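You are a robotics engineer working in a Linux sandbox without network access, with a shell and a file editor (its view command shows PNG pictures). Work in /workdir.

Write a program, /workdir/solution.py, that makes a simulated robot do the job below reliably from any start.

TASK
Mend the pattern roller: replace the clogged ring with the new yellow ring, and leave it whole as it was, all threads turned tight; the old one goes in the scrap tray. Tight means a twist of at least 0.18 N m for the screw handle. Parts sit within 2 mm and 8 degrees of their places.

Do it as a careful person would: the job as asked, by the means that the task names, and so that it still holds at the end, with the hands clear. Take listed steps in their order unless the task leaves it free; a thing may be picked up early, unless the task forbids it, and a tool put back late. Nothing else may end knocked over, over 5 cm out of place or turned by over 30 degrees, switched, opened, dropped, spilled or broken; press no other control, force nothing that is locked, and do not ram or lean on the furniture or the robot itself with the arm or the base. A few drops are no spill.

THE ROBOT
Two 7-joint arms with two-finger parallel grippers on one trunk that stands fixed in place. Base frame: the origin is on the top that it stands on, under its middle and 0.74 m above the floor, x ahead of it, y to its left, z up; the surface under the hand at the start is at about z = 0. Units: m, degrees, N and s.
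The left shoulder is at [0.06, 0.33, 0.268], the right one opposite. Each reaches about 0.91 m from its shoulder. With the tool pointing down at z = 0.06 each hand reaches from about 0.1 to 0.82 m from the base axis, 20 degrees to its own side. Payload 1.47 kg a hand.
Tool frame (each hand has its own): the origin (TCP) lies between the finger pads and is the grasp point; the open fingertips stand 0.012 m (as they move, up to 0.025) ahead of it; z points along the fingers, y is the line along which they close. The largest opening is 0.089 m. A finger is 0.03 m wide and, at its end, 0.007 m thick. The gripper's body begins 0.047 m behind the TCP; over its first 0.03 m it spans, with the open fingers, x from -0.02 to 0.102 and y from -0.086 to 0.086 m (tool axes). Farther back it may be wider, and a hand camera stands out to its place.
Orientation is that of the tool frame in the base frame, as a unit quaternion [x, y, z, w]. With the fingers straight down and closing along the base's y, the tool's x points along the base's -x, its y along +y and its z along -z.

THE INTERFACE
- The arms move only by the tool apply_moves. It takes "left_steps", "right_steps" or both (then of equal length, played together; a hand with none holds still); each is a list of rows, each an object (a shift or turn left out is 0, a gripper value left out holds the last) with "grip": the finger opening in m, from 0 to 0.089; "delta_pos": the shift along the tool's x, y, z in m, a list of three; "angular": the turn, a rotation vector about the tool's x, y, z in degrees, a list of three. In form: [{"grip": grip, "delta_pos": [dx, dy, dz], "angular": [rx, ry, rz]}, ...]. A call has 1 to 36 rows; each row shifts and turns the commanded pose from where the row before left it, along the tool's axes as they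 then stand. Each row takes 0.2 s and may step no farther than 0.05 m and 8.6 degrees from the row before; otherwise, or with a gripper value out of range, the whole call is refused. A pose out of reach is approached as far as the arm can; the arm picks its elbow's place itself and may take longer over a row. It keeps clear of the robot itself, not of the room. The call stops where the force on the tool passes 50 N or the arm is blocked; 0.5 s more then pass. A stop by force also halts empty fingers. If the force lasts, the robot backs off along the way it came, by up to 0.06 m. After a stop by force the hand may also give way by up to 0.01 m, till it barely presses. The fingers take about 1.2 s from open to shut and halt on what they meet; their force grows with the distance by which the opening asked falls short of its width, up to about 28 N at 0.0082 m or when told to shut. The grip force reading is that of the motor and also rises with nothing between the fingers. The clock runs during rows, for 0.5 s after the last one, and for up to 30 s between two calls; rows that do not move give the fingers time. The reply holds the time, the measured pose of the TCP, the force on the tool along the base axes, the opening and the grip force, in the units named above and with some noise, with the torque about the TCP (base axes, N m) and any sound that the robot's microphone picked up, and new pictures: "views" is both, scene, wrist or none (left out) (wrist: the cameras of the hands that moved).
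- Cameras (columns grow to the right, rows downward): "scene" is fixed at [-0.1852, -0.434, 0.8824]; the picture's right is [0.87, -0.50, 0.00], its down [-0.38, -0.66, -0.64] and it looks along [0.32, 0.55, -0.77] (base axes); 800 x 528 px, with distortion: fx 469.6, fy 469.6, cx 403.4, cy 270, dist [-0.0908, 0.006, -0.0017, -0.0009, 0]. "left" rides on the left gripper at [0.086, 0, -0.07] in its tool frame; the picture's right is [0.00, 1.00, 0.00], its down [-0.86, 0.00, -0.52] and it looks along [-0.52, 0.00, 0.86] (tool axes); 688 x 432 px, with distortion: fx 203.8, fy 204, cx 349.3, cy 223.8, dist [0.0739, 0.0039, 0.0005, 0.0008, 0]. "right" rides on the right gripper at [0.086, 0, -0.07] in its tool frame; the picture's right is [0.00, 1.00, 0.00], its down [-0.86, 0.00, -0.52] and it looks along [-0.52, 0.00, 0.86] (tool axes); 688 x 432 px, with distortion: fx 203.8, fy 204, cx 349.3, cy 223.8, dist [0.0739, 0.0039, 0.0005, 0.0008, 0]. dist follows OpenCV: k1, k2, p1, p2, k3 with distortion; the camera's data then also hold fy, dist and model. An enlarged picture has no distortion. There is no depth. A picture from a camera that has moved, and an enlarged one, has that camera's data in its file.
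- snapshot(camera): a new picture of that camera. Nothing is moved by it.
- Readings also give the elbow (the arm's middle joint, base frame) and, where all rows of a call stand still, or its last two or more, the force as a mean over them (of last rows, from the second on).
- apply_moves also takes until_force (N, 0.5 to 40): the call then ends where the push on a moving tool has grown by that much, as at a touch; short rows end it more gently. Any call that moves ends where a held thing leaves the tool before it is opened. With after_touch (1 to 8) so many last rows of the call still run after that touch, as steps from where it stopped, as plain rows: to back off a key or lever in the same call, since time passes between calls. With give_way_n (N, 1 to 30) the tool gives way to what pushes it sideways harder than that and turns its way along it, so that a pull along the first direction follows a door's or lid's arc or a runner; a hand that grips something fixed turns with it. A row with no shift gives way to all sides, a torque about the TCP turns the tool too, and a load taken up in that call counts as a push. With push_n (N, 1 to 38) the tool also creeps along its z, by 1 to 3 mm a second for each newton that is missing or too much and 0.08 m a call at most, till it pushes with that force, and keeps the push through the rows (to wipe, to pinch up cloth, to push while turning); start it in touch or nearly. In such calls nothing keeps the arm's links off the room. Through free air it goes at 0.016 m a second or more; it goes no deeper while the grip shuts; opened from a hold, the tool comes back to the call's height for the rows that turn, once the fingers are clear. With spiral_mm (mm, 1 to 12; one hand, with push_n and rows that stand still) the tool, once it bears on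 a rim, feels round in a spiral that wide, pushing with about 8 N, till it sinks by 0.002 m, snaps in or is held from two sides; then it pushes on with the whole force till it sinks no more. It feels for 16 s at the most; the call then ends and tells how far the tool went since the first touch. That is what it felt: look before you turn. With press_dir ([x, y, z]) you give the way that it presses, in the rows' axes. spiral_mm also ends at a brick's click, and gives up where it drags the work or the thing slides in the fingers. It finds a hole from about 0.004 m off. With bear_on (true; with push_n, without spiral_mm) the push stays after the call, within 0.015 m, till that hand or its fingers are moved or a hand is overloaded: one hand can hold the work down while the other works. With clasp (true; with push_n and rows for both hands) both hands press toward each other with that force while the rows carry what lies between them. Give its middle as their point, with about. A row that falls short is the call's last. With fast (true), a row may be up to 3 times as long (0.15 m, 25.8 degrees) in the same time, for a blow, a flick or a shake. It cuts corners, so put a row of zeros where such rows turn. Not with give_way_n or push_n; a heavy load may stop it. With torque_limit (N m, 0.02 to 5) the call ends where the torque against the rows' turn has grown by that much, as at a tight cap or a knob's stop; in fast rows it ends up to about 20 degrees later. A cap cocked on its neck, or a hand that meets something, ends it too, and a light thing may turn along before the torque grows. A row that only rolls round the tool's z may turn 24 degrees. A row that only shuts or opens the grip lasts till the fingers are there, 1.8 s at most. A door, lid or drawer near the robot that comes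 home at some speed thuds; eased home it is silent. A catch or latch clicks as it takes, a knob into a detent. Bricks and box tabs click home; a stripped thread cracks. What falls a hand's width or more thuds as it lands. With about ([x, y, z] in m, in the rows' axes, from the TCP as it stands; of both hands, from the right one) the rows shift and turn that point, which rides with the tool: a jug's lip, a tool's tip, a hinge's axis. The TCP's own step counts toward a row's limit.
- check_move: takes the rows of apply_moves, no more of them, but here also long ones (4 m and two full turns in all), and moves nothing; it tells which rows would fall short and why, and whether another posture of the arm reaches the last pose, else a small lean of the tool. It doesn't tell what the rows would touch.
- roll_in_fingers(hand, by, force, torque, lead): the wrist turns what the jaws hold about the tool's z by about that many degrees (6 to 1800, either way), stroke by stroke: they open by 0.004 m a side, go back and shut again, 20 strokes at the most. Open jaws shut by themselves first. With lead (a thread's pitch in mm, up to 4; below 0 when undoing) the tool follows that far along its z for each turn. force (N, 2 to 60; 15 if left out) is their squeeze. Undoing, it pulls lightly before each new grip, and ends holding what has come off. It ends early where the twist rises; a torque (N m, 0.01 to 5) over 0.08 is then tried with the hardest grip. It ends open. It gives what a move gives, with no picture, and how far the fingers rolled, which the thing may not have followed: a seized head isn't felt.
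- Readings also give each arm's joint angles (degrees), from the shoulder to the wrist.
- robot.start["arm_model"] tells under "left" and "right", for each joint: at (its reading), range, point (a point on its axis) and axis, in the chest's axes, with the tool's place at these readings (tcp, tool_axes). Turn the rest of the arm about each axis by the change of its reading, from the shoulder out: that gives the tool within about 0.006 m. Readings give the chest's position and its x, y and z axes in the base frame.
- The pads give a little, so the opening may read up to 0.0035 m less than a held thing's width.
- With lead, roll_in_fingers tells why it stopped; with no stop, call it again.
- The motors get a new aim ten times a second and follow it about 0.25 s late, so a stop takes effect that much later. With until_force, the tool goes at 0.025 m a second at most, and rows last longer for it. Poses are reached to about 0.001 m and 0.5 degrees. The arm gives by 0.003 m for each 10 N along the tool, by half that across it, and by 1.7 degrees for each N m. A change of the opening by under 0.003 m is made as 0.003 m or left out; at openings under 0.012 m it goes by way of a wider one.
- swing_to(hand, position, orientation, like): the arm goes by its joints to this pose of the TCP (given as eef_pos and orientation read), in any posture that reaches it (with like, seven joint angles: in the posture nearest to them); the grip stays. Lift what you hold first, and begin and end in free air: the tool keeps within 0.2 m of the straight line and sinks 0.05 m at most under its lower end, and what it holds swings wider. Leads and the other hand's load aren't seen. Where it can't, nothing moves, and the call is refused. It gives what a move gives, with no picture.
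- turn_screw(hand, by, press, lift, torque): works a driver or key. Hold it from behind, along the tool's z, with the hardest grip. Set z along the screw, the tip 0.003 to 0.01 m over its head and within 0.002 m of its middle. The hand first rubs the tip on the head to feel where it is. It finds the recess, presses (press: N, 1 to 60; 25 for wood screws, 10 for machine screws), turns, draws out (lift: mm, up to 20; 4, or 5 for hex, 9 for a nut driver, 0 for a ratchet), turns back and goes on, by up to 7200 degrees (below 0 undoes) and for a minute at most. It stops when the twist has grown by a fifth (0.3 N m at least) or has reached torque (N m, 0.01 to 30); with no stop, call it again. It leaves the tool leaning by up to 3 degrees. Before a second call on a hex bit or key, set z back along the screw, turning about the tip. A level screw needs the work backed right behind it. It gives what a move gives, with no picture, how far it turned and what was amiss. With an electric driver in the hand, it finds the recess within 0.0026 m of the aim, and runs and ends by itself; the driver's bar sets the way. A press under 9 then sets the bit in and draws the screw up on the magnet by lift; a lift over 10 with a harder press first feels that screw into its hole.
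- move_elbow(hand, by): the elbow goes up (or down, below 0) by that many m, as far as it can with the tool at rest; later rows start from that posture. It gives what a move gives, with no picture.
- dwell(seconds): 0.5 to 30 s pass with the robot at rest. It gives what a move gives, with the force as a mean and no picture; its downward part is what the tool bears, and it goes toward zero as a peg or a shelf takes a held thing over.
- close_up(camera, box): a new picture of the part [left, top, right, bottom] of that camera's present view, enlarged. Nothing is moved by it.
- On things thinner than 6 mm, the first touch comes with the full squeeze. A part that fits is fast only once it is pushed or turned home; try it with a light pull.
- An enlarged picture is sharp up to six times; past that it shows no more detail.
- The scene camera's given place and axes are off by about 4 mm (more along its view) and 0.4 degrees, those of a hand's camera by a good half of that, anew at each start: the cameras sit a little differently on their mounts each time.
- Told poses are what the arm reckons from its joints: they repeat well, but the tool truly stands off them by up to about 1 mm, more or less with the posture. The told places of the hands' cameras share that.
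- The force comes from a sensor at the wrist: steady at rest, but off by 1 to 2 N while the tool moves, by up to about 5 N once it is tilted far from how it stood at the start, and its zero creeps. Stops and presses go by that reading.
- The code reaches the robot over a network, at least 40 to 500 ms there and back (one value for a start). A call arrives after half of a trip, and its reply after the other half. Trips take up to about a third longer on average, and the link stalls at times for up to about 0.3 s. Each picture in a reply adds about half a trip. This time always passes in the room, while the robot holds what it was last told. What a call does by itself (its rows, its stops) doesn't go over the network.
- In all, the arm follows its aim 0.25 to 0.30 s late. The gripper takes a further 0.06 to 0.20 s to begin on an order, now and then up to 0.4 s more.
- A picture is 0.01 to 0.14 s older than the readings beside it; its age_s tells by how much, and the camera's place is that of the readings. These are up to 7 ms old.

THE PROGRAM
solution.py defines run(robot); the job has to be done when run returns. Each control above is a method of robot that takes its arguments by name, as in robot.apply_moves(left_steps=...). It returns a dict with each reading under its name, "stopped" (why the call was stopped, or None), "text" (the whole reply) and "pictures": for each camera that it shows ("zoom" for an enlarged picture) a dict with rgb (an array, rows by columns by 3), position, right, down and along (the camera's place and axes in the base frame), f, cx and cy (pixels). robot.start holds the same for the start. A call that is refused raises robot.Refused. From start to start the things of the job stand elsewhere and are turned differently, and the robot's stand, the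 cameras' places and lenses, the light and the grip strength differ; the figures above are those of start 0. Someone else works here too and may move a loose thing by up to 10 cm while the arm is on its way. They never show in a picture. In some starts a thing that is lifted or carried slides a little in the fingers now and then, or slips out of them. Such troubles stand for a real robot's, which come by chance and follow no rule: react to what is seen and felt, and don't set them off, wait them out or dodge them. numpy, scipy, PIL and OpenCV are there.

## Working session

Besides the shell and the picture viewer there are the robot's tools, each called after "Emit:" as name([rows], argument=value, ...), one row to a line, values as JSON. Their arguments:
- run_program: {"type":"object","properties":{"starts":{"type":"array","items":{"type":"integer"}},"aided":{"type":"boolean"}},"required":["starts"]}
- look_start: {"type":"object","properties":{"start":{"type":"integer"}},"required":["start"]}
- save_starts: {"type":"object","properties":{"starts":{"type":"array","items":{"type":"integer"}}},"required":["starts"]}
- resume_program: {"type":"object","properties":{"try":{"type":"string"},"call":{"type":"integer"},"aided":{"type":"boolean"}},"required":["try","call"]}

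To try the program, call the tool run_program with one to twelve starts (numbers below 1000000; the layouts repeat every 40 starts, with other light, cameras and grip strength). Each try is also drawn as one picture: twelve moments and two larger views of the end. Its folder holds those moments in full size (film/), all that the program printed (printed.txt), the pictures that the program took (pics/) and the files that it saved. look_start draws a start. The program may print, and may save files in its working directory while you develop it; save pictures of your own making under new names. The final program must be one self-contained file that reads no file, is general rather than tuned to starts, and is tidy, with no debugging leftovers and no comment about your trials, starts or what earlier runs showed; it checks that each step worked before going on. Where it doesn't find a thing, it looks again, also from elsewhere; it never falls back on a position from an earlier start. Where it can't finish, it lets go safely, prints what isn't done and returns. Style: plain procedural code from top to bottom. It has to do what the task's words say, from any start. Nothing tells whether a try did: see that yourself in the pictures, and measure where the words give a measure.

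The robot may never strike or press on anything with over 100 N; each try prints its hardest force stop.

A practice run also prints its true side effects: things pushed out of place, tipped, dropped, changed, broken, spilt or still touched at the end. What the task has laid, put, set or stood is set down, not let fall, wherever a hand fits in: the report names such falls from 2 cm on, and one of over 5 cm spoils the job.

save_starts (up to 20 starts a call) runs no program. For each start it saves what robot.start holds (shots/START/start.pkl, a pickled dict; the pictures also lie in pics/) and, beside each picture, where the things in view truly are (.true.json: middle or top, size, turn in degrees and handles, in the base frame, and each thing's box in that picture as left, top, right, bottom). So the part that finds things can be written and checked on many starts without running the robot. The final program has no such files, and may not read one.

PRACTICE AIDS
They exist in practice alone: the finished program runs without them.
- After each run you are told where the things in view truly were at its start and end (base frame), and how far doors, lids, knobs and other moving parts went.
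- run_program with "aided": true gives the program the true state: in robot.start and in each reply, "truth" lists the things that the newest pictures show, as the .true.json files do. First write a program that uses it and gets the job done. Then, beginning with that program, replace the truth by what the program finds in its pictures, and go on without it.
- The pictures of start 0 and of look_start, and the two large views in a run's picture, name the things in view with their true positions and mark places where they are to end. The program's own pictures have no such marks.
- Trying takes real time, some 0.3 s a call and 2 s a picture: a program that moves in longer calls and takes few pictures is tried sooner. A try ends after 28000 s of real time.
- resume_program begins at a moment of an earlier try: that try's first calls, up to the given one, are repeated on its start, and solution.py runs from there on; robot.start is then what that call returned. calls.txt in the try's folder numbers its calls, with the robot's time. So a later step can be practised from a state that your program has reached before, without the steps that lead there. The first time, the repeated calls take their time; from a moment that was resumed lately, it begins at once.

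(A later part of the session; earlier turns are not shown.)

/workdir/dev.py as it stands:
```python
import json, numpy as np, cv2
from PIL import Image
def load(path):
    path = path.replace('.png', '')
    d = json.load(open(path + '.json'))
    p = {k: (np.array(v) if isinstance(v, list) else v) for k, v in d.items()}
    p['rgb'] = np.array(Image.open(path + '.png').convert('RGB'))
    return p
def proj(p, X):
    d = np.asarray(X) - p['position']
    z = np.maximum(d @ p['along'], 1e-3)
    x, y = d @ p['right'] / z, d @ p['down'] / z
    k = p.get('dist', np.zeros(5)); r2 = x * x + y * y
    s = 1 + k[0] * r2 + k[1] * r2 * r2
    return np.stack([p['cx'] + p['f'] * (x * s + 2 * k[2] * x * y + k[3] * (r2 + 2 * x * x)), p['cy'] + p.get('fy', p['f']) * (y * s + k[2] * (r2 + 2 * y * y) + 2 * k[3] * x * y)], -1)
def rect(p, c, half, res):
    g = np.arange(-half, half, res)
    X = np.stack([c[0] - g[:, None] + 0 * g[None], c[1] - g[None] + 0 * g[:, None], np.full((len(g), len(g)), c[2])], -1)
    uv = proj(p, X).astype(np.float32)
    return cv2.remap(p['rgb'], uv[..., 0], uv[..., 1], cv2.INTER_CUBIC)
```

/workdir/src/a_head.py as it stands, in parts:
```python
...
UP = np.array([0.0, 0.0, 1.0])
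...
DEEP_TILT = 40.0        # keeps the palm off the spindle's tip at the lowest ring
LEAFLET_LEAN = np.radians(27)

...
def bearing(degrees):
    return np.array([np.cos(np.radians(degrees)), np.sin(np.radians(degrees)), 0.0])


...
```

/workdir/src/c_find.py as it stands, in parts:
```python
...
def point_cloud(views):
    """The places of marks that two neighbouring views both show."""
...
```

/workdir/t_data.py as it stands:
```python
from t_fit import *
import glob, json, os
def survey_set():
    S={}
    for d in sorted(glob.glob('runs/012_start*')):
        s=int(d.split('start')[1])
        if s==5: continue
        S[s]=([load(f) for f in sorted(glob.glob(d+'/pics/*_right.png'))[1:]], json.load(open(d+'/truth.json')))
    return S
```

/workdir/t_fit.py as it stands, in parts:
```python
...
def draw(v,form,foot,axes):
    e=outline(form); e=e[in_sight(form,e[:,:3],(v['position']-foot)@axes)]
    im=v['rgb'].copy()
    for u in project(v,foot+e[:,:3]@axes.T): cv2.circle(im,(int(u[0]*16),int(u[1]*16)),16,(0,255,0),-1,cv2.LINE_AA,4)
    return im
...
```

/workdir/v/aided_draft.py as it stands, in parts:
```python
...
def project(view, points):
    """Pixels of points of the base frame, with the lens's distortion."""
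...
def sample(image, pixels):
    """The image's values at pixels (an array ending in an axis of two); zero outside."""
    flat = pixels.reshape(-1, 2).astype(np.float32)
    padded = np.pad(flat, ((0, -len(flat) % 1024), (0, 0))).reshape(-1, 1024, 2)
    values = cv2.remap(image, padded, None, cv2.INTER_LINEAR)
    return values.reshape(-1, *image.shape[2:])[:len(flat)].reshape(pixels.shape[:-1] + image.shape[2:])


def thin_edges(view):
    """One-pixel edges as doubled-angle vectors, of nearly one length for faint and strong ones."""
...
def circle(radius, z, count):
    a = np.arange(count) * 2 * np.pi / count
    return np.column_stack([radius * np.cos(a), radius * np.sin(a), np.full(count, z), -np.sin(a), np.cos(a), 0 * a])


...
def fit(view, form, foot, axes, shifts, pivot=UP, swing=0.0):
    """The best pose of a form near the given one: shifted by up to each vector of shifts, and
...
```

View /workdir/v/a.png

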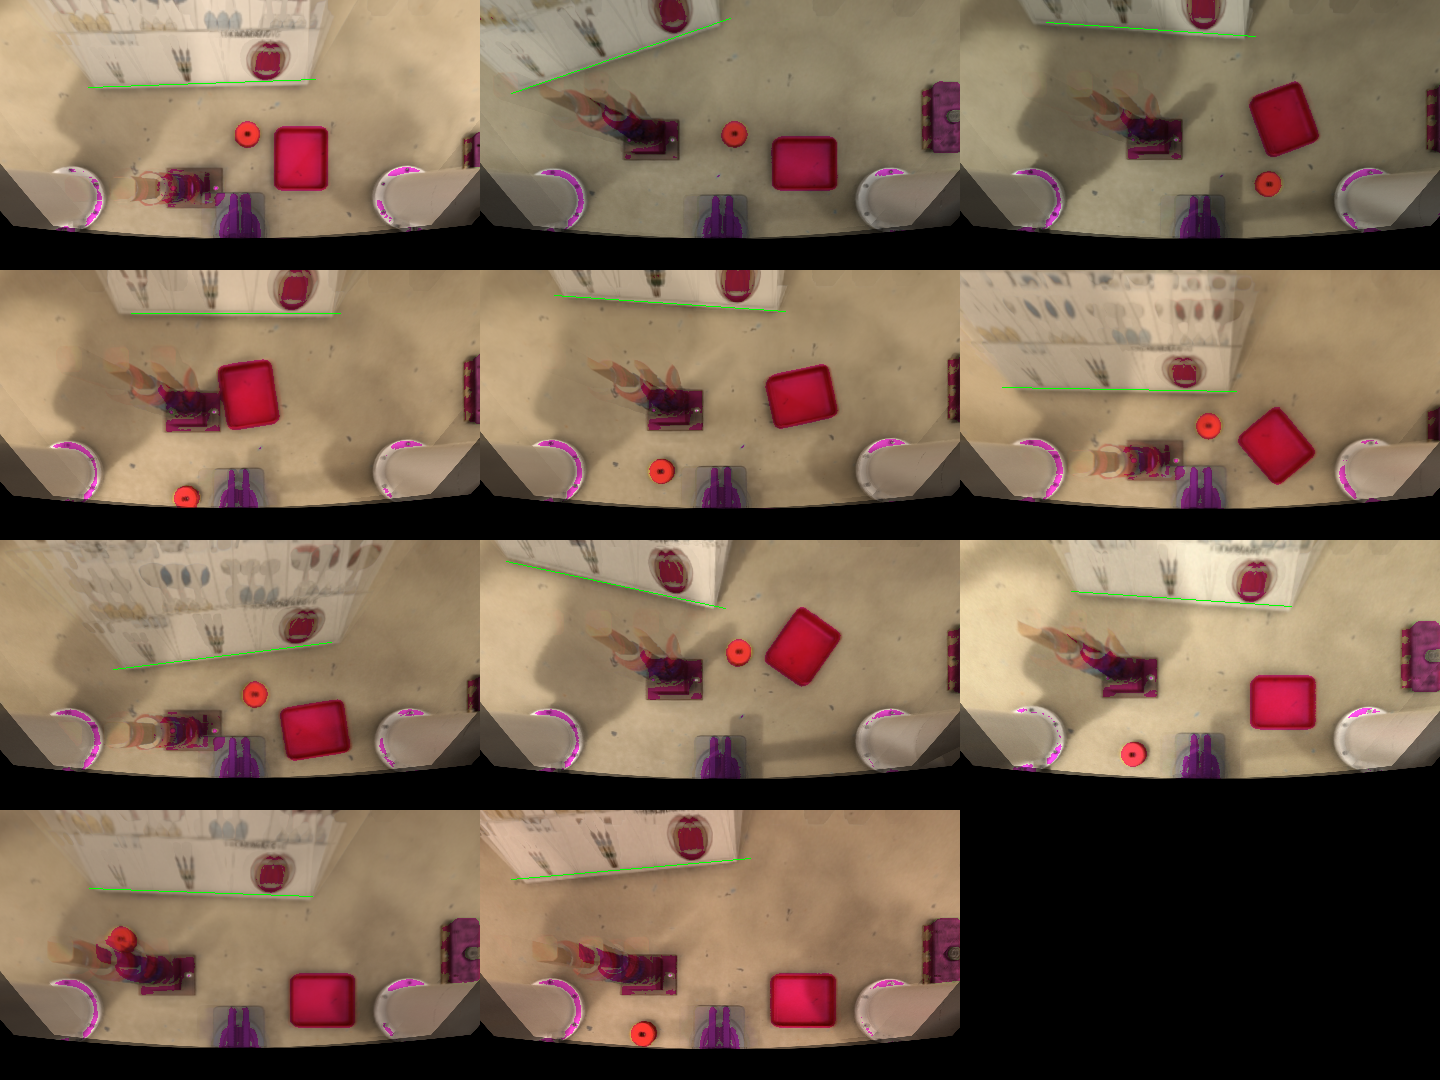

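```bash
cd /workdir && cat runs/011_start1/printed.txt | cut -c1-150 | grep -v "stroke\|breakaway" | head -70; cat > t_rad.py <<'E'
from t_data import *
from scipy.optimize import minimize
def tool_axes(v):
    y=v['right']; a=v['along']; d=v['down']
    x=-0.5162*a-0.8565*d; z=0.8565*a-0.5162*d
    return np.column_stack([x,y,z])
run='runs/011_start1/pics/'; e=np.array([0.0016,0.0003,-0.0054]); ax=np.array([0.1306,0.1395,0])
def circ_score(v,field,c,r):
    E=circle(r,0,120); P=E[:,:3]+c; px=project(v,P); du,dv=(project(v,P+0.0005*E[:,3:])-px).T
    f=sample(field,px); return np.clip((f[:,0]*(dv*dv-du*du)-f[:,1]*2*du*dv)/(du*du+dv*dv),-.2,1).mean()
for f,name,z,c in [('170','red',.161,ax),('384','red',.161,ax),('211','blue',.134,ax),('336','blue',.134,ax),('250','clog',.107,ax),('291','yel',.107,ax),('191','sp',.143,ax),('230','sp',.116,ax),('271','yel',.018,[.232,.086,0])]:
    v=load(run+f+'_zoom'); v['position']=v['position']+tool_axes(v)@e
    field=cv2.GaussianBlur(thin_edges(v),(0,0),1.2)*3
    res=[]
    for lo,hi in ((0.0145,0.017) if name=='sp' else (0.021,0.0245),(0.0052,0.0068)):
        best=max((circ_score(v,field,np.array(c)+[dx,dy,z],r),r*1e3,dx*1e3,dy*1e3) for r in np.arange(lo,hi,0.0001) for dx in np.arange(-.002,.0021,.0002) for dy in np.arange(-.002,.0021,.0002))
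        res.append(np.array(best))
    print(f,name,res)
S=survey_set()
for s,(views,T) in S.items():
    l=T['pattern roller leaflet']; n=bearing(l['yaw']+90); lf=np.array(l['centre'])-0.0965*n
    P=point_cloud(views); d=(P-lf)@n; ok=(abs(d-P[:,2]*0.51-0.007)<0.012)&(P[:,2]>0.025)&(abs((P-lf)@bearing(l['yaw']))<0.22)
    k=np.polyfit(P[ok,2],d[ok],1); print(s,round(np.degrees(np.arctan(k[0])),1),round(k[1],4),end='; ')
E
python t_rad.py
```

```text
survey True None (np.float64(0.00029999999999998545), np.float64(0.16205682887044584))
survey True None (np.float64(0.0004690415759823185), np.float64(7.016709298534876e-15))
survey True None (np.float64(0.0009000000000000027), np.float64(7.016709298534876e-15))
survey True None (np.float64(0.0009643650760993027), np.float64(0.33426205873814935))
cal 0.54 [0.132  0.139  0.1551]
cal 0.62 [0.1298 0.1411 0.1555]
cal 0.5 [0.13   0.1377 0.1551]
cal 0.52 [0.1285 0.1404 0.1548]
calibrated [ 0.1306  0.1395  0.0016  0.0003 -0.0054] [ 0.2 -0.1  0.3 -0.3  0.3  0.1 -0.  -0.   0.1  0.1 -0.2  0.2] [np.float64(-0.6000000000000004), n
closed handle 0.024 [-0.2  0.   0.4]
closed handle 0.024 [-0.2  0.2  0.1]
closed handle 0.024 [-0.2  0.   0.2]
closed handle 0.024 [-0.1  0.1  0.3]
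closed handle 0.024 [-0.3  0.1  0.5]
closed handle 0.024 [-0.4  0.2  0.5]
closed handle 0.024 [-0.2  0.1  0.2]
closed handle 0.024 [-0.1  0.1  0.4]
closed handle 0.024 [-0.2 -0.1  0.5]
closed handle 0.024 [-0.3  0.2  0.4]
closed handle 0.024 [-0.5 -0.1  0.5]
closed handle 0.024 [-0.6 -0.1  0.5]
closed handle 0.024 [-0.4 -0.2  0.5]
closed handle 0.024 [-0.5 -0.1  0.3]
closed handle 0.024 [-0.4 -0.1  0.3]
load handle 0.5 [-3.6 -0.8  1.4] 1.2
set down [-0.3  0.3 -0.1] True
measure red ring 0.32 [0.1307 0.1395 0.143 ]
closed red ring 0.046 [-0.4 -0.2  0.9]
pulled None
load red ring 0.67 [-0.8 -0.   1.2] 2.8
set down [0.8 0.5 0.9] True
measure upper spacer 0.44 [0.1299 0.14   0.134 ]
closed upper spacer 0.0319 [-0.4  0.   1. ]
pulled None
load upper spacer 0.61 [ 0.3 -0.5 -0.6] 0.9
set down [ 1.5 -0.4  0.1] True
measure blue ring 0.31 [0.1312 0.1388 0.116 ]
closed blue ring 0.046 [-0.4 -0.3  0.9]
pulled None
load blue ring 0.71 [-0.7 -0.7  1. ] 2.3
set down [ 0.9 -0.4  0.3] True
measure lower spacer 0.41 [0.1301 0.14   0.107 ]
closed lower spacer 0.0319 [-0.5  0.   1.2]
pulled None
load lower spacer 0.62 [-0.3 -0.5  0.6] 1.8
set down [ 0.1  0.6 -0.1] True
measure clogged ring 0.3 [0.1308 0.14   0.089 ]
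closed clogged ring 0.0451 [-1.  -2.4  3.2]
pulled None
load clogged ring 0.54 [ 1.  -0.1 -0.9] 1.7
set down [0.4 0.2 0.3] True
measure yellow ring 0.34 [0.2326 0.0849 0.    ]
closed yellow ring 0.046 [-0.5 -0.8  1.8]
load yellow ring 0.57 [ 0.8  0.3 -2.8] 5.6
threaded yellow ring [0.2 0.7 0.1] True (array([-1.25, -1.95,  0.88]), array([ 0.17, -0.07, -0.11]))
measure yellow ring 0.32 [0.1315 0.1393 0.089 ]
measure lower spacer 0.57 [ 0.2692 -0.1495  0.    ]
closed lower spacer 0.0319 [-0.6 -0.2  0.6]
load lower spacer 0.63 [-0.5 -0.6  0.1] 1.5
threaded lower spacer [0.1 0.5 0. ] True (array([-0.54, -0.46,  1.12]), array([ 0.01, -0.05,  0.01]))
measure lower spacer 0.43 [0.1303 0.1392 0.107 ]
measure blue ring 0.33 [ 0.1958 -0.1061  0.    ]
closed blue ring 0.0464 [-1.1 -0.6  1.7]
load blue ring 0.71 [-0.3 -0.3  0.6] 2.6
threaded blue ring [ 0.3  0.8 -0.3] True (array([-0.62, -0.13,  0.88]), array([ 0.01, -0.1 ,  0.02]))
measure blue ring 0.3 [0.1308 0.1395 0.116 ]
measure upper spacer 0.61 [ 0.2114 -0.0308  0.    ]
closed upper spacer 0.0319 [-0.7 -0.3  0.7]
load upper spacer 0.64 [ 0.1  0.  -0.4] 1.5
threaded upper spacer [-0.4 -0.1  0. ] True (array([-0.57, -0.28,  0.87]), array([ 0.03, -0.1 ,  0.01]))
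170 red [array([ 0.89, 23.7 , -1.4 ,  1.2 ]), array([ 0.61,  5.5 , -0.6 ,  0.8 ])]
384 red [array([ 0.87, 23.6 , -1.4 ,  0.4 ]), array([ 0.59,  5.8 , -0.2 ,  0.  ])]
211 blue [array([ 0.77, 22.6 ,  0.  ,  0.  ]), array([ 0.5,  5.6, -0.4,  0.2])]
336 blue [array([ 0.82, 22.5 , -0.4 ,  0.6 ]), array([0.52, 6.2 , 0.  , 0.4 ])]
250 clog [array([ 0.66, 23.8 ,  0.2 ,  0.  ]), array([ 0.48,  6.7 ,  1.8 , -2.  ])]
291 yel [array([ 0.83, 22.5 ,  0.4 ,  0.4 ]), array([ 0.5,  6.7,  1. , -1.8])]
191 sp [array([ 0.82, 16.  , -0.4 ,  0.4 ]), array([0.54, 6.2 , 0.  , 0.2 ])]
230 sp [array([ 0.74, 16.1 , -0.2 ,  0.4 ]), array([0.54, 6.1 , 0.  , 0.4 ])]
271 yel [array([ 0.77, 22.4 ,  0.4 , -0.8 ]), array([ 0.93,  5.5 ,  0.4 , -0.8 ])]
10 30.0 0.0006; 11 29.9 -0.0026; 14 30.1 -0.0029; 18 29.6 -0.0063; 21 29.7 -0.0046; 23 30.1 -0.0039; 3 29.7 -0.0055; 31 30.4 -0.006; 33 30.0 -0.0012; 38 30.0 -0.0059; 6 28.8 0.0023; 
```

```bash
cd /workdir && sed -i 's/LEAFLET_LEAN = np.radians(27)/LEAFLET_LEAN = np.radians(30)/' src/a_head.py && cat > t_rad2.py <<'E'
from t_data import *
def tool_axes(v):
    y=v['right']; a=v['along']; d=v['down']
    x=-0.5162*a-0.8565*d; z=0.8565*a-0.5162*d
    return np.column_stack([x,y,z])
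run='runs/011_start1/pics/'; e=np.array([0.0016,0.0003,-0.0054]); ax=np.array([0.1306,0.1395,0])
old=outline
def mk(red):
    def o(form):
        if form=='ring': return np.vstack([circle(0.0225,0.018,72),circle(0.0055,0.018,36)])
        if form=='ridged': return np.vstack([circle(*red,72),circle(0.0055,0.018,36)])
        if form=='spacer': return np.vstack([circle(0.016,0.009,64),circle(0.0055,0.009,32)])
        return old(form)
    return o
oi=in_sight
in_sight=lambda form,p,eye: oi('ring' if form=='ridged' else form,p,eye)
def fingertip(opening): return np.sqrt(0.055 ** 2 - (opening / 2 - 0.0089) ** 2) - 0.0299
def held(f,form,w,above):
    v=load(run+f+'_zoom'); A=tool_axes(v); tcp=v['position']-A@[0.086,0,-0.07]; v['position']=v['position']+A@e
    foot=tcp+A[:,2]*(fingertip(w)+above); up=np.column_stack([A[:,0],-A[:,1],-A[:,2]])
    s,ft,pa=fit(v,form,foot,up,[0.012*up[:,0],0.0015*up[:,1],0.012*UP],up[:,1],15)
    return f,form,round(s,2),(ft-foot)@up*1000,round(np.degrees(np.arcsin(pa[:,2]@up[:,0])),1)
def stand(f,form,c):
    v=load(run+f+'_zoom'); v['position']=v['position']+tool_axes(v)@e
    s,ft,pa=fit(v,form,np.array(c),np.eye(3),np.eye(3)*[0.003,0.003,0.008])
    return f,form,round(s,2),(ft-c)*1000
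for red in ((0.0225,0.018),(0.024,0.018),(0.024,0.0165),(0.024,0.015)):
    outline=mk(red); print(red)
    for f in ('179','375'): print(*held(f,'ridged',0.048,0.003))
    for f in ('170','384'): print(*stand(f,'ridged',ax+[0,0,.143]))
for f in ('220','329'): print(*held(f,'ring',0.048,0.003))
for f in ('200','239','306','350'): print(*held(f,'spacer',0.032,0.0018))
for f,form,z in (('211','ring',.116),('336','ring',.116),('250','ring',.089),('291','ring',.089),('191','spacer',.134),('230','spacer',.107)): print(*stand(f,form,ax+[0,0,z]))
print(*held('159','handle',0.024,0.017))
E
python t_rad2.py
```

```text
(0.0225, 0.018)
179 ridged 0.2 [4.29 4.88 6.52] 17.6
375 ridged 0.21 [2.2  5.19 5.22] 18.0
170 ridged 0.17 [-5.07 -0.59 -2.34]
384 ridged 0.16 [-4.49 -3.12 -3.18]
(0.024, 0.018)
179 ridged 0.2 [4.29 4.88 6.52] 17.6
375 ridged 0.21 [2.2  5.19 5.22] 18.0
170 ridged 0.17 [-5.07 -0.59 -2.34]
384 ridged 0.16 [-4.49 -3.12 -3.18]
(0.024, 0.0165)
179 ridged 0.2 [4.29 4.88 6.52] 17.6
375 ridged 0.21 [2.2  5.19 5.22] 18.0
170 ridged 0.17 [-5.07 -0.59 -2.34]
384 ridged 0.16 [-4.49 -3.12 -3.18]
(0.024, 0.015)
179 ridged 0.2 [4.29 4.88 6.52] 17.6
375 ridged 0.21 [2.2  5.19 5.22] 18.0
170 ridged 0.17 [-5.07 -0.59 -2.34]
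384 ridged 0.16 [-4.49 -3.12 -3.18]
220 ring 0.71 [ 0.63  0.13 -2.27] 1.5
329 ring 0.71 [ 0.29  0.   -1.36] 2.0
200 spacer 0.61 [ 1.86 -0.   -1.36] 0.4
239 spacer 0.62 [ 0.34 -0.   -1.36] 1.5
306 spacer 0.63 [ 0.1   0.   -1.69] 2.0
350 spacer 0.64 [ 0.77  0.01 -0.78] 1.1
211 ring 0.65 [-2.27  1.3   4.88]
336 ring 0.66 [-2.54  1.75  4.62]
250 ring 0.49 [0.2  0.2  6.24]
291 ring 0.62 [0.32 0.65 6.63]
191 spacer 0.66 [-1.5   0.98  2.15]
230 spacer 0.63 [-1.49  1.3   3.19]
159 handle 0.54 [-2.72  0.06 -6.63] 0.0
```

```bash
cd /workdir && sed -i 's/^in_sight=lambda/import t_fit\nt_fit.in_sight=lambda/; s/    outline=mk(red)/    t_fit.outline=mk(red)/' t_rad2.py && python t_rad2.py
```

```text
(0.0225, 0.018)
179 ridged 0.74 [-2.1  -0.14 -4.61] 2.7
375 ridged 0.77 [-1.32  0.01 -3.05] 1.5
170 ridged 0.6 [-1.95  1.62  2.47]
384 ridged 0.63 [-0.52 -0.13  0.26]
(0.024, 0.018)
179 ridged 0.62 [ -8.44  -0.02 -10.91] 3.0
375 ridged 0.61 [-7.01  0.02 -8.77] 1.5
170 ridged 0.57 [ 2.86 -0.78 -6.24]
384 ridged 0.54 [ 2.79 -2.21 -6.5 ]
(0.024, 0.0165)
179 ridged 0.66 [-3.64 -0.01 -5.9 ] 3.0
375 ridged 0.67 [-5.69  0.01 -6.55] 3.7
170 ridged 0.75 [-0.33  0.65 -0.52]
384 ridged 0.72 [-0.32 -0.33 -0.52]
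(0.024, 0.015)
179 ridged 0.66 [-2.57 -0.01 -3.99] 5.2
375 ridged 0.67 [-4.68  0.01 -4.7 ] 6.0
170 ridged 0.63 [-0.33  0.65  0.98]
384 ridged 0.63 [-0.32 -0.32  0.98]
220 ring 0.78 [-2.1   0.13 -4.94] 1.7
329 ring 0.82 [-1.96  0.01 -3.51] 1.8
200 spacer 0.64 [ 1.57 -0.   -1.56] -0.0
239 spacer 0.66 [ 0.08 -0.   -1.82] 0.8
306 spacer 0.68 [-0.16  0.   -2.01] 1.2
350 spacer 0.68 [-0.07  0.01 -1.62] 1.1
211 ring 0.58 [-0.32  0.13  0.46]
336 ring 0.63 [-0.52  0.65  0.19]
250 ring 0.49 [ 0.33 -0.13 -0.06]
291 ring 0.41 [ 0.52 -0.13  5.92]
191 spacer 0.59 [-0.71  0.52  0.59]
230 spacer 0.57 [-0.45  0.65  0.59]
159 handle 0.54 [-2.72  0.06 -6.63] 0.0
```

```bash
cd /workdir && cat > t_rad3.py <<'E'
from t_data import *
def tool_axes(v):
    y=v['right']; a=v['along']; d=v['down']
    x=-0.5162*a-0.8565*d; z=0.8565*a-0.5162*d
    return np.column_stack([x,y,z])
def fingertip(opening): return np.sqrt(0.055 ** 2 - (opening / 2 - 0.0089) ** 2) - 0.0299
run='runs/011_start1/pics/'; e=np.array([0.0016,0.0003,-0.0054])
out=[]
for f,w,above,h,tilt in (('179',.048,.003,.018,0),('220',.048,.003,.018,0),('329',.048,.003,.018,0),('200',.032,.0018,.009,0),('306',.032,.0018,.009,0),('259',.048,.003,.018,40),('281',.048,.003,.018,40),('159',.024,.017,.004,0)):
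    v=load(run+f+'_zoom'); A=tool_axes(v); tcp=v['position']-A@[0.086,0,-0.07]; v['position']=v['position']+A@e
    fw=A[:,0]*[1,1,0]; fw/=np.linalg.norm(fw); sd=np.cross(UP,fw)
    c,s=np.cos(np.radians(tilt)),np.sin(np.radians(tilt)); ahead=fingertip(w); back=ahead*s-0.015*c+0.003 if tilt else 0
    top=tcp+back*fw-(above+ahead*c+0.015*s-h)*UP
    g=np.arange(-0.03,0.03,0.000125)
    X=top-g[:,None,None]*fw-g[None,:,None]*sd
    im=sample(v['rgb'],project(v,X)).copy()
    im=np.clip(im*1.5,0,255).astype(np.uint8)
    for r in ([5.5,16] if w==.032 else [18] if w==.024 else [5.5,22.5]):
        for a in range(0,360,10): cv2.circle(im,(int(240+r*8*np.cos(np.radians(a))),int(240+r*8*np.sin(np.radians(a)))),1,(0,255,0),-1)
    out.append(im)
Image.fromarray(np.vstack([np.hstack(out[:4]),np.hstack(out[4:])])).save('/workdir/v/a.png')
E
python t_rad3.py
```

```text
(no output)
```

View /workdir/v/a.png

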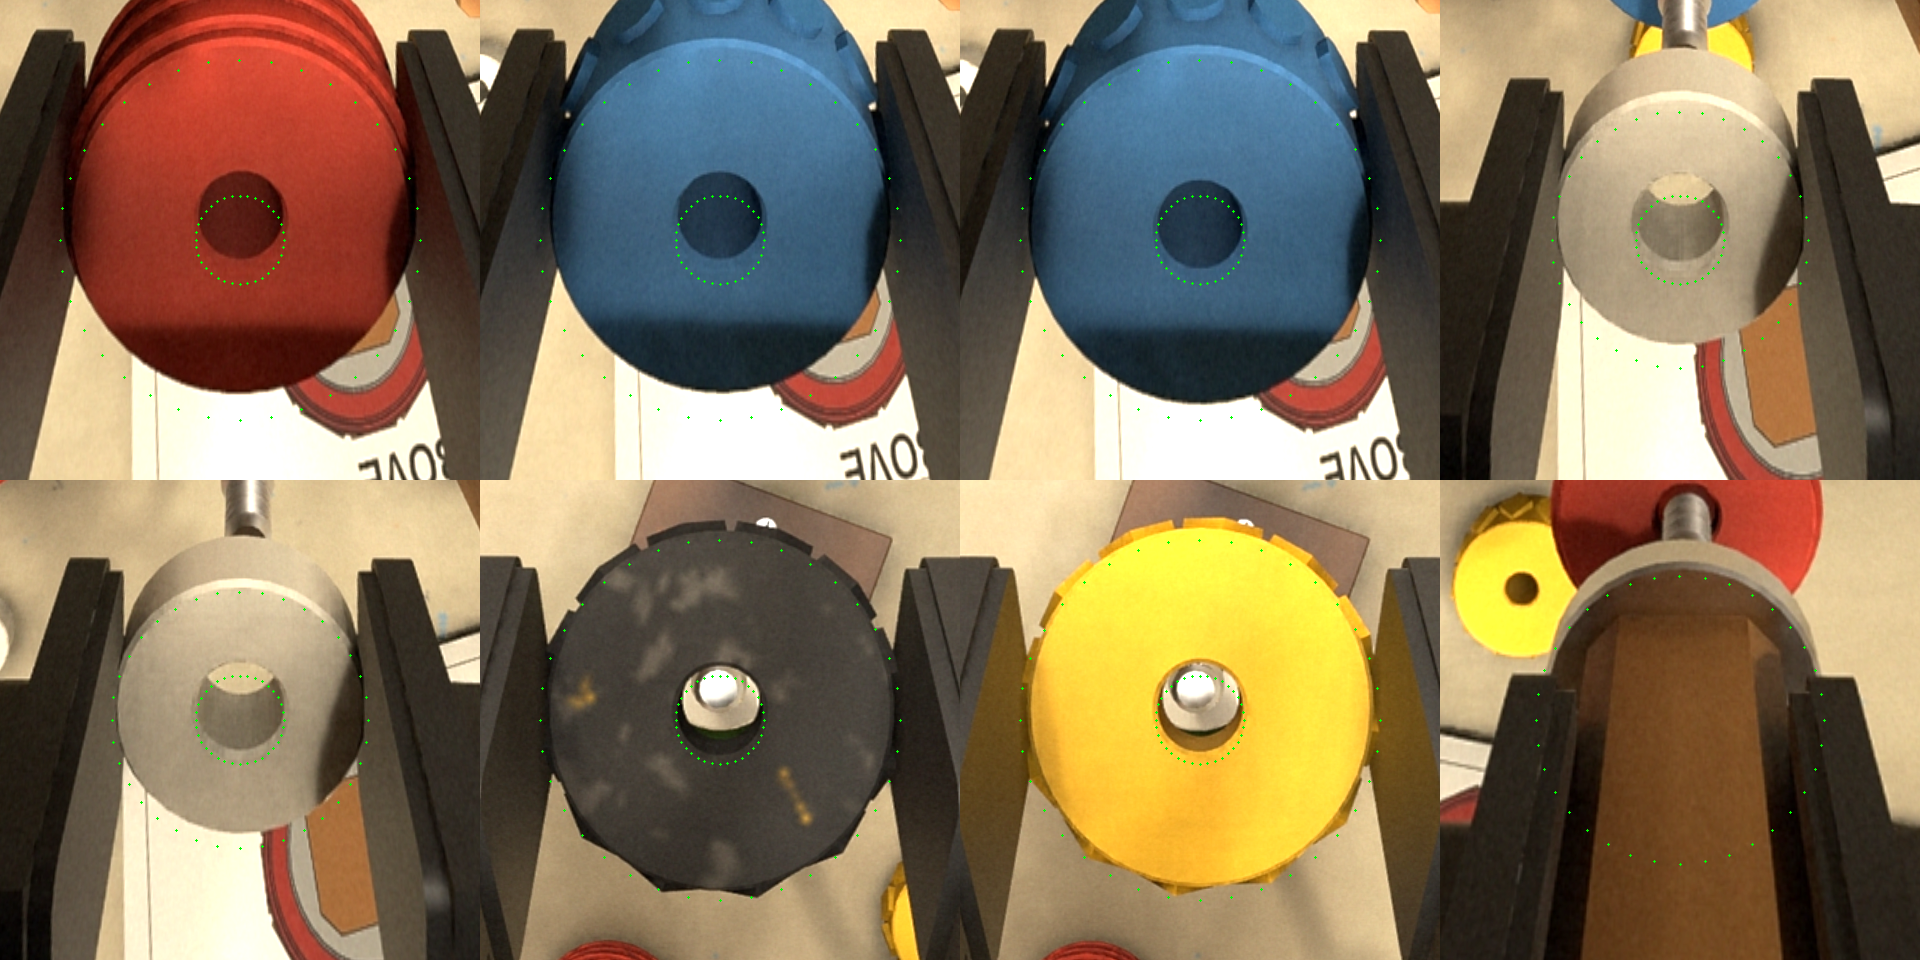

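```bash
cd /workdir && cat > t_rad2.py <<'E'
from t_data import *
import t_fit, pickle
st=pickle.load(open('shots/1/start.pkl','rb')); c0=st['pictures']['right']; R0=Rotation.from_quat(st['right_orientation']).as_matrix()
C0=np.column_stack([c0['right'],c0['down'],c0['along']]); rel=R0.T@(np.array(c0['position'])-st['right_eef_pos']); print(rel*1000)
def tool_axes(v): return np.column_stack([v['right'],v['down'],v['along']])@C0.T@R0
run='runs/011_start1/pics/'; e=np.array([0.0016,0.0003,-0.0054])
old=outline
def mk(rx,ry):
    def o(form):
        if form=='ring':
            E=np.vstack([circle(0.0225,0.018,72),circle(0.0055,0.018,36)]); return E*[rx,ry,1,rx,ry,1]
        if form=='spacer': return np.vstack([circle(0.016,0.009,64),circle(0.0055,0.009,32)])
        return old(form)
    return o
def fingertip(opening): return np.sqrt(0.055 ** 2 - (opening / 2 - 0.0089) ** 2) - 0.0299
def held(f,form,w,above,h,tilt=0):
    v=load(run+f+'_zoom'); A=tool_axes(v); tcp=v['position']-A@rel; v['position']=v['position']+A@e
    fw=A[:,0]*[1,1,0]; fw/=np.linalg.norm(fw); sd=np.cross(UP,fw); up=np.column_stack([fw,sd,UP])
    c,s=np.cos(np.radians(tilt)),np.sin(np.radians(tilt)); ahead=fingertip(w); back=ahead*s-0.015*c+0.003 if tilt else 0
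    foot=tcp+back*fw-(above+ahead*c+0.015*s)*UP
    s,ft,pa=fit(v,form,foot,up,[0.012*up[:,0],0.0015*up[:,1],0.012*UP],up[:,1],15)
    return f,form,round(s,2),(ft-foot)@up*1000,round(np.degrees(np.arcsin(pa[:,2]@up[:,0])),1)
for rx,ry in ((0.973,0.973),(1,0.95),(1,0.96),(1.02,0.96),(1.02,0.95)):
    t_fit.outline=mk(rx,ry); print(rx,ry)
    for f in ('179','375','220','329'): print(*held(f,'ring',0.048,0.003,.018))
    for f in ('259','281'): print(*held(f,'ring',0.048,0.003,.018,40))
for f in ('200','239','306','350'): print(*held(f,'spacer',0.032,0.0018,.009))
print(*held('159','handle',0.024,0.017,0))
E
python t_rad2.py
```

```text
[ 85.4   -0.53 -70.7 ]
0.973 0.973
179 ring 0.74 [-0.36  0.52 -1.23] 2.7
375 ring 0.77 [-0.42  0.65 -0.25] 2.3
220 ring 0.81 [-0.18  0.65 -1.16] 2.0
329 ring 0.82 [-0.96  0.65 -0.71] 2.4
259 ring 0.55 [0.35 0.65 2.67] -0.1
281 ring 0.65 [0.58 0.65 2.6 ] 0.5
1 0.95
179 ring 0.77 [1.95 0.52 0.45] 0.0
375 ring 0.78 [2.09 0.65 1.5 ] -0.5
220 ring 0.81 [2.39 0.65 0.65] -0.8
329 ring 0.84 [2.35 0.65 1.69] -0.9
259 ring 0.65 [0.9  0.65 0.34] -2.8
281 ring 0.74 [ 0.43  0.65 -0.52] 0.2
1 0.96
179 ring 0.75 [ 0.25  0.52 -1.04] 0.9
375 ring 0.78 [0.64 0.65 0.26] 0.5
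220 ring 0.82 [ 1.26  0.65 -0.26] -0.1
329 ring 0.84 [1.28 0.65 0.78] -0.3
259 ring 0.66 [ 0.9   0.65 -0.05] -2.8
281 ring 0.74 [ 0.48  0.65 -0.84] -0.1
1.02 0.96
179 ring 0.77 [ 1.35  0.52 -0.39] -0.8
375 ring 0.77 [1.38 0.65 0.72] -0.9
220 ring 0.8 [ 1.58  0.65 -0.26] -1.3
329 ring 0.83 [1.2  0.65 0.59] -1.1
259 ring 0.64 [ 1.2   0.65 -1.21] -4.3
281 ring 0.73 [ 1.07  0.52 -1.94] -2.7
1.02 0.95
179 ring 0.76 [2.4  0.52 0.59] -1.2
375 ring 0.76 [2.32 0.65 1.43] -1.5
220 ring 0.8 [2.56 0.65 0.65] -1.8
329 ring 0.81 [2.52 0.65 1.57] -2.0
259 ring 0.61 [ 1.2   0.65 -0.56] -4.4
281 ring 0.68 [ 1.75  0.65 -0.94] -5.0
200 spacer 0.64 [ 0.68  0.65 -0.58] 0.5
239 spacer 0.66 [-1.13  0.52 -1.23] 1.2
306 spacer 0.67 [-1.    0.52 -1.23] 1.2
350 spacer 0.68 [-1.16  0.46 -0.84] 1.5
159 handle 0.51 [-3.64  0.65 -5.79] -0.0
```

```bash
cd /workdir && cat > t_h.py <<'E'
from t_data import *
import t_fit, pickle
out=[]
def fingertip(opening): return np.sqrt(0.055 ** 2 - (opening / 2 - 0.0089) ** 2) - 0.0299
st=pickle.load(open('shots/1/start.pkl','rb')); c0=st['pictures']['right']; R0=Rotation.from_quat(st['right_orientation']).as_matrix()
C0=np.column_stack([c0['right'],c0['down'],c0['along']]); rel=R0.T@(np.array(c0['position'])-st['right_eef_pos'])
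def tool_axes(v): return np.column_stack([v['right'],v['down'],v['along']])@C0.T@R0
run='runs/011_start1/pics/'; e=np.array([0.0016,0.0003,-0.0054]); ax=np.array([0.1306,0.1395,0])
for f in ('159','023','028'):
    v=load(run+f+'_zoom'); A=tool_axes(v); tcp=v['position']-A@rel; v['position']=v['position']+A@e
    v['rgb']=np.clip((v['rgb']/255.)**0.6*300,0,255).astype(np.uint8)
    fw=A[:,0]*[1,1,0]; fw/=np.linalg.norm(fw); up=np.column_stack([fw,np.cross(UP,fw),UP])
    if f=='159': im=draw(v,'handle',tcp-(0.017+fingertip(.024))*UP,up)
    else: im=draw(v,'handle',ax+0.161*UP,np.eye(3))
    print(im.shape); h,w=im.shape[:2]
    out.append(cv2.resize(im[:,w//2-h*2//5:w//2+h*2//5],(640,800),interpolation=cv2.INTER_CUBIC))
Image.fromarray(np.hstack(out)).save('/workdir/v/a.png')
E
python t_h.py
```

```text
(433, 688, 3)
(433, 688, 3)
(433, 688, 3)
```

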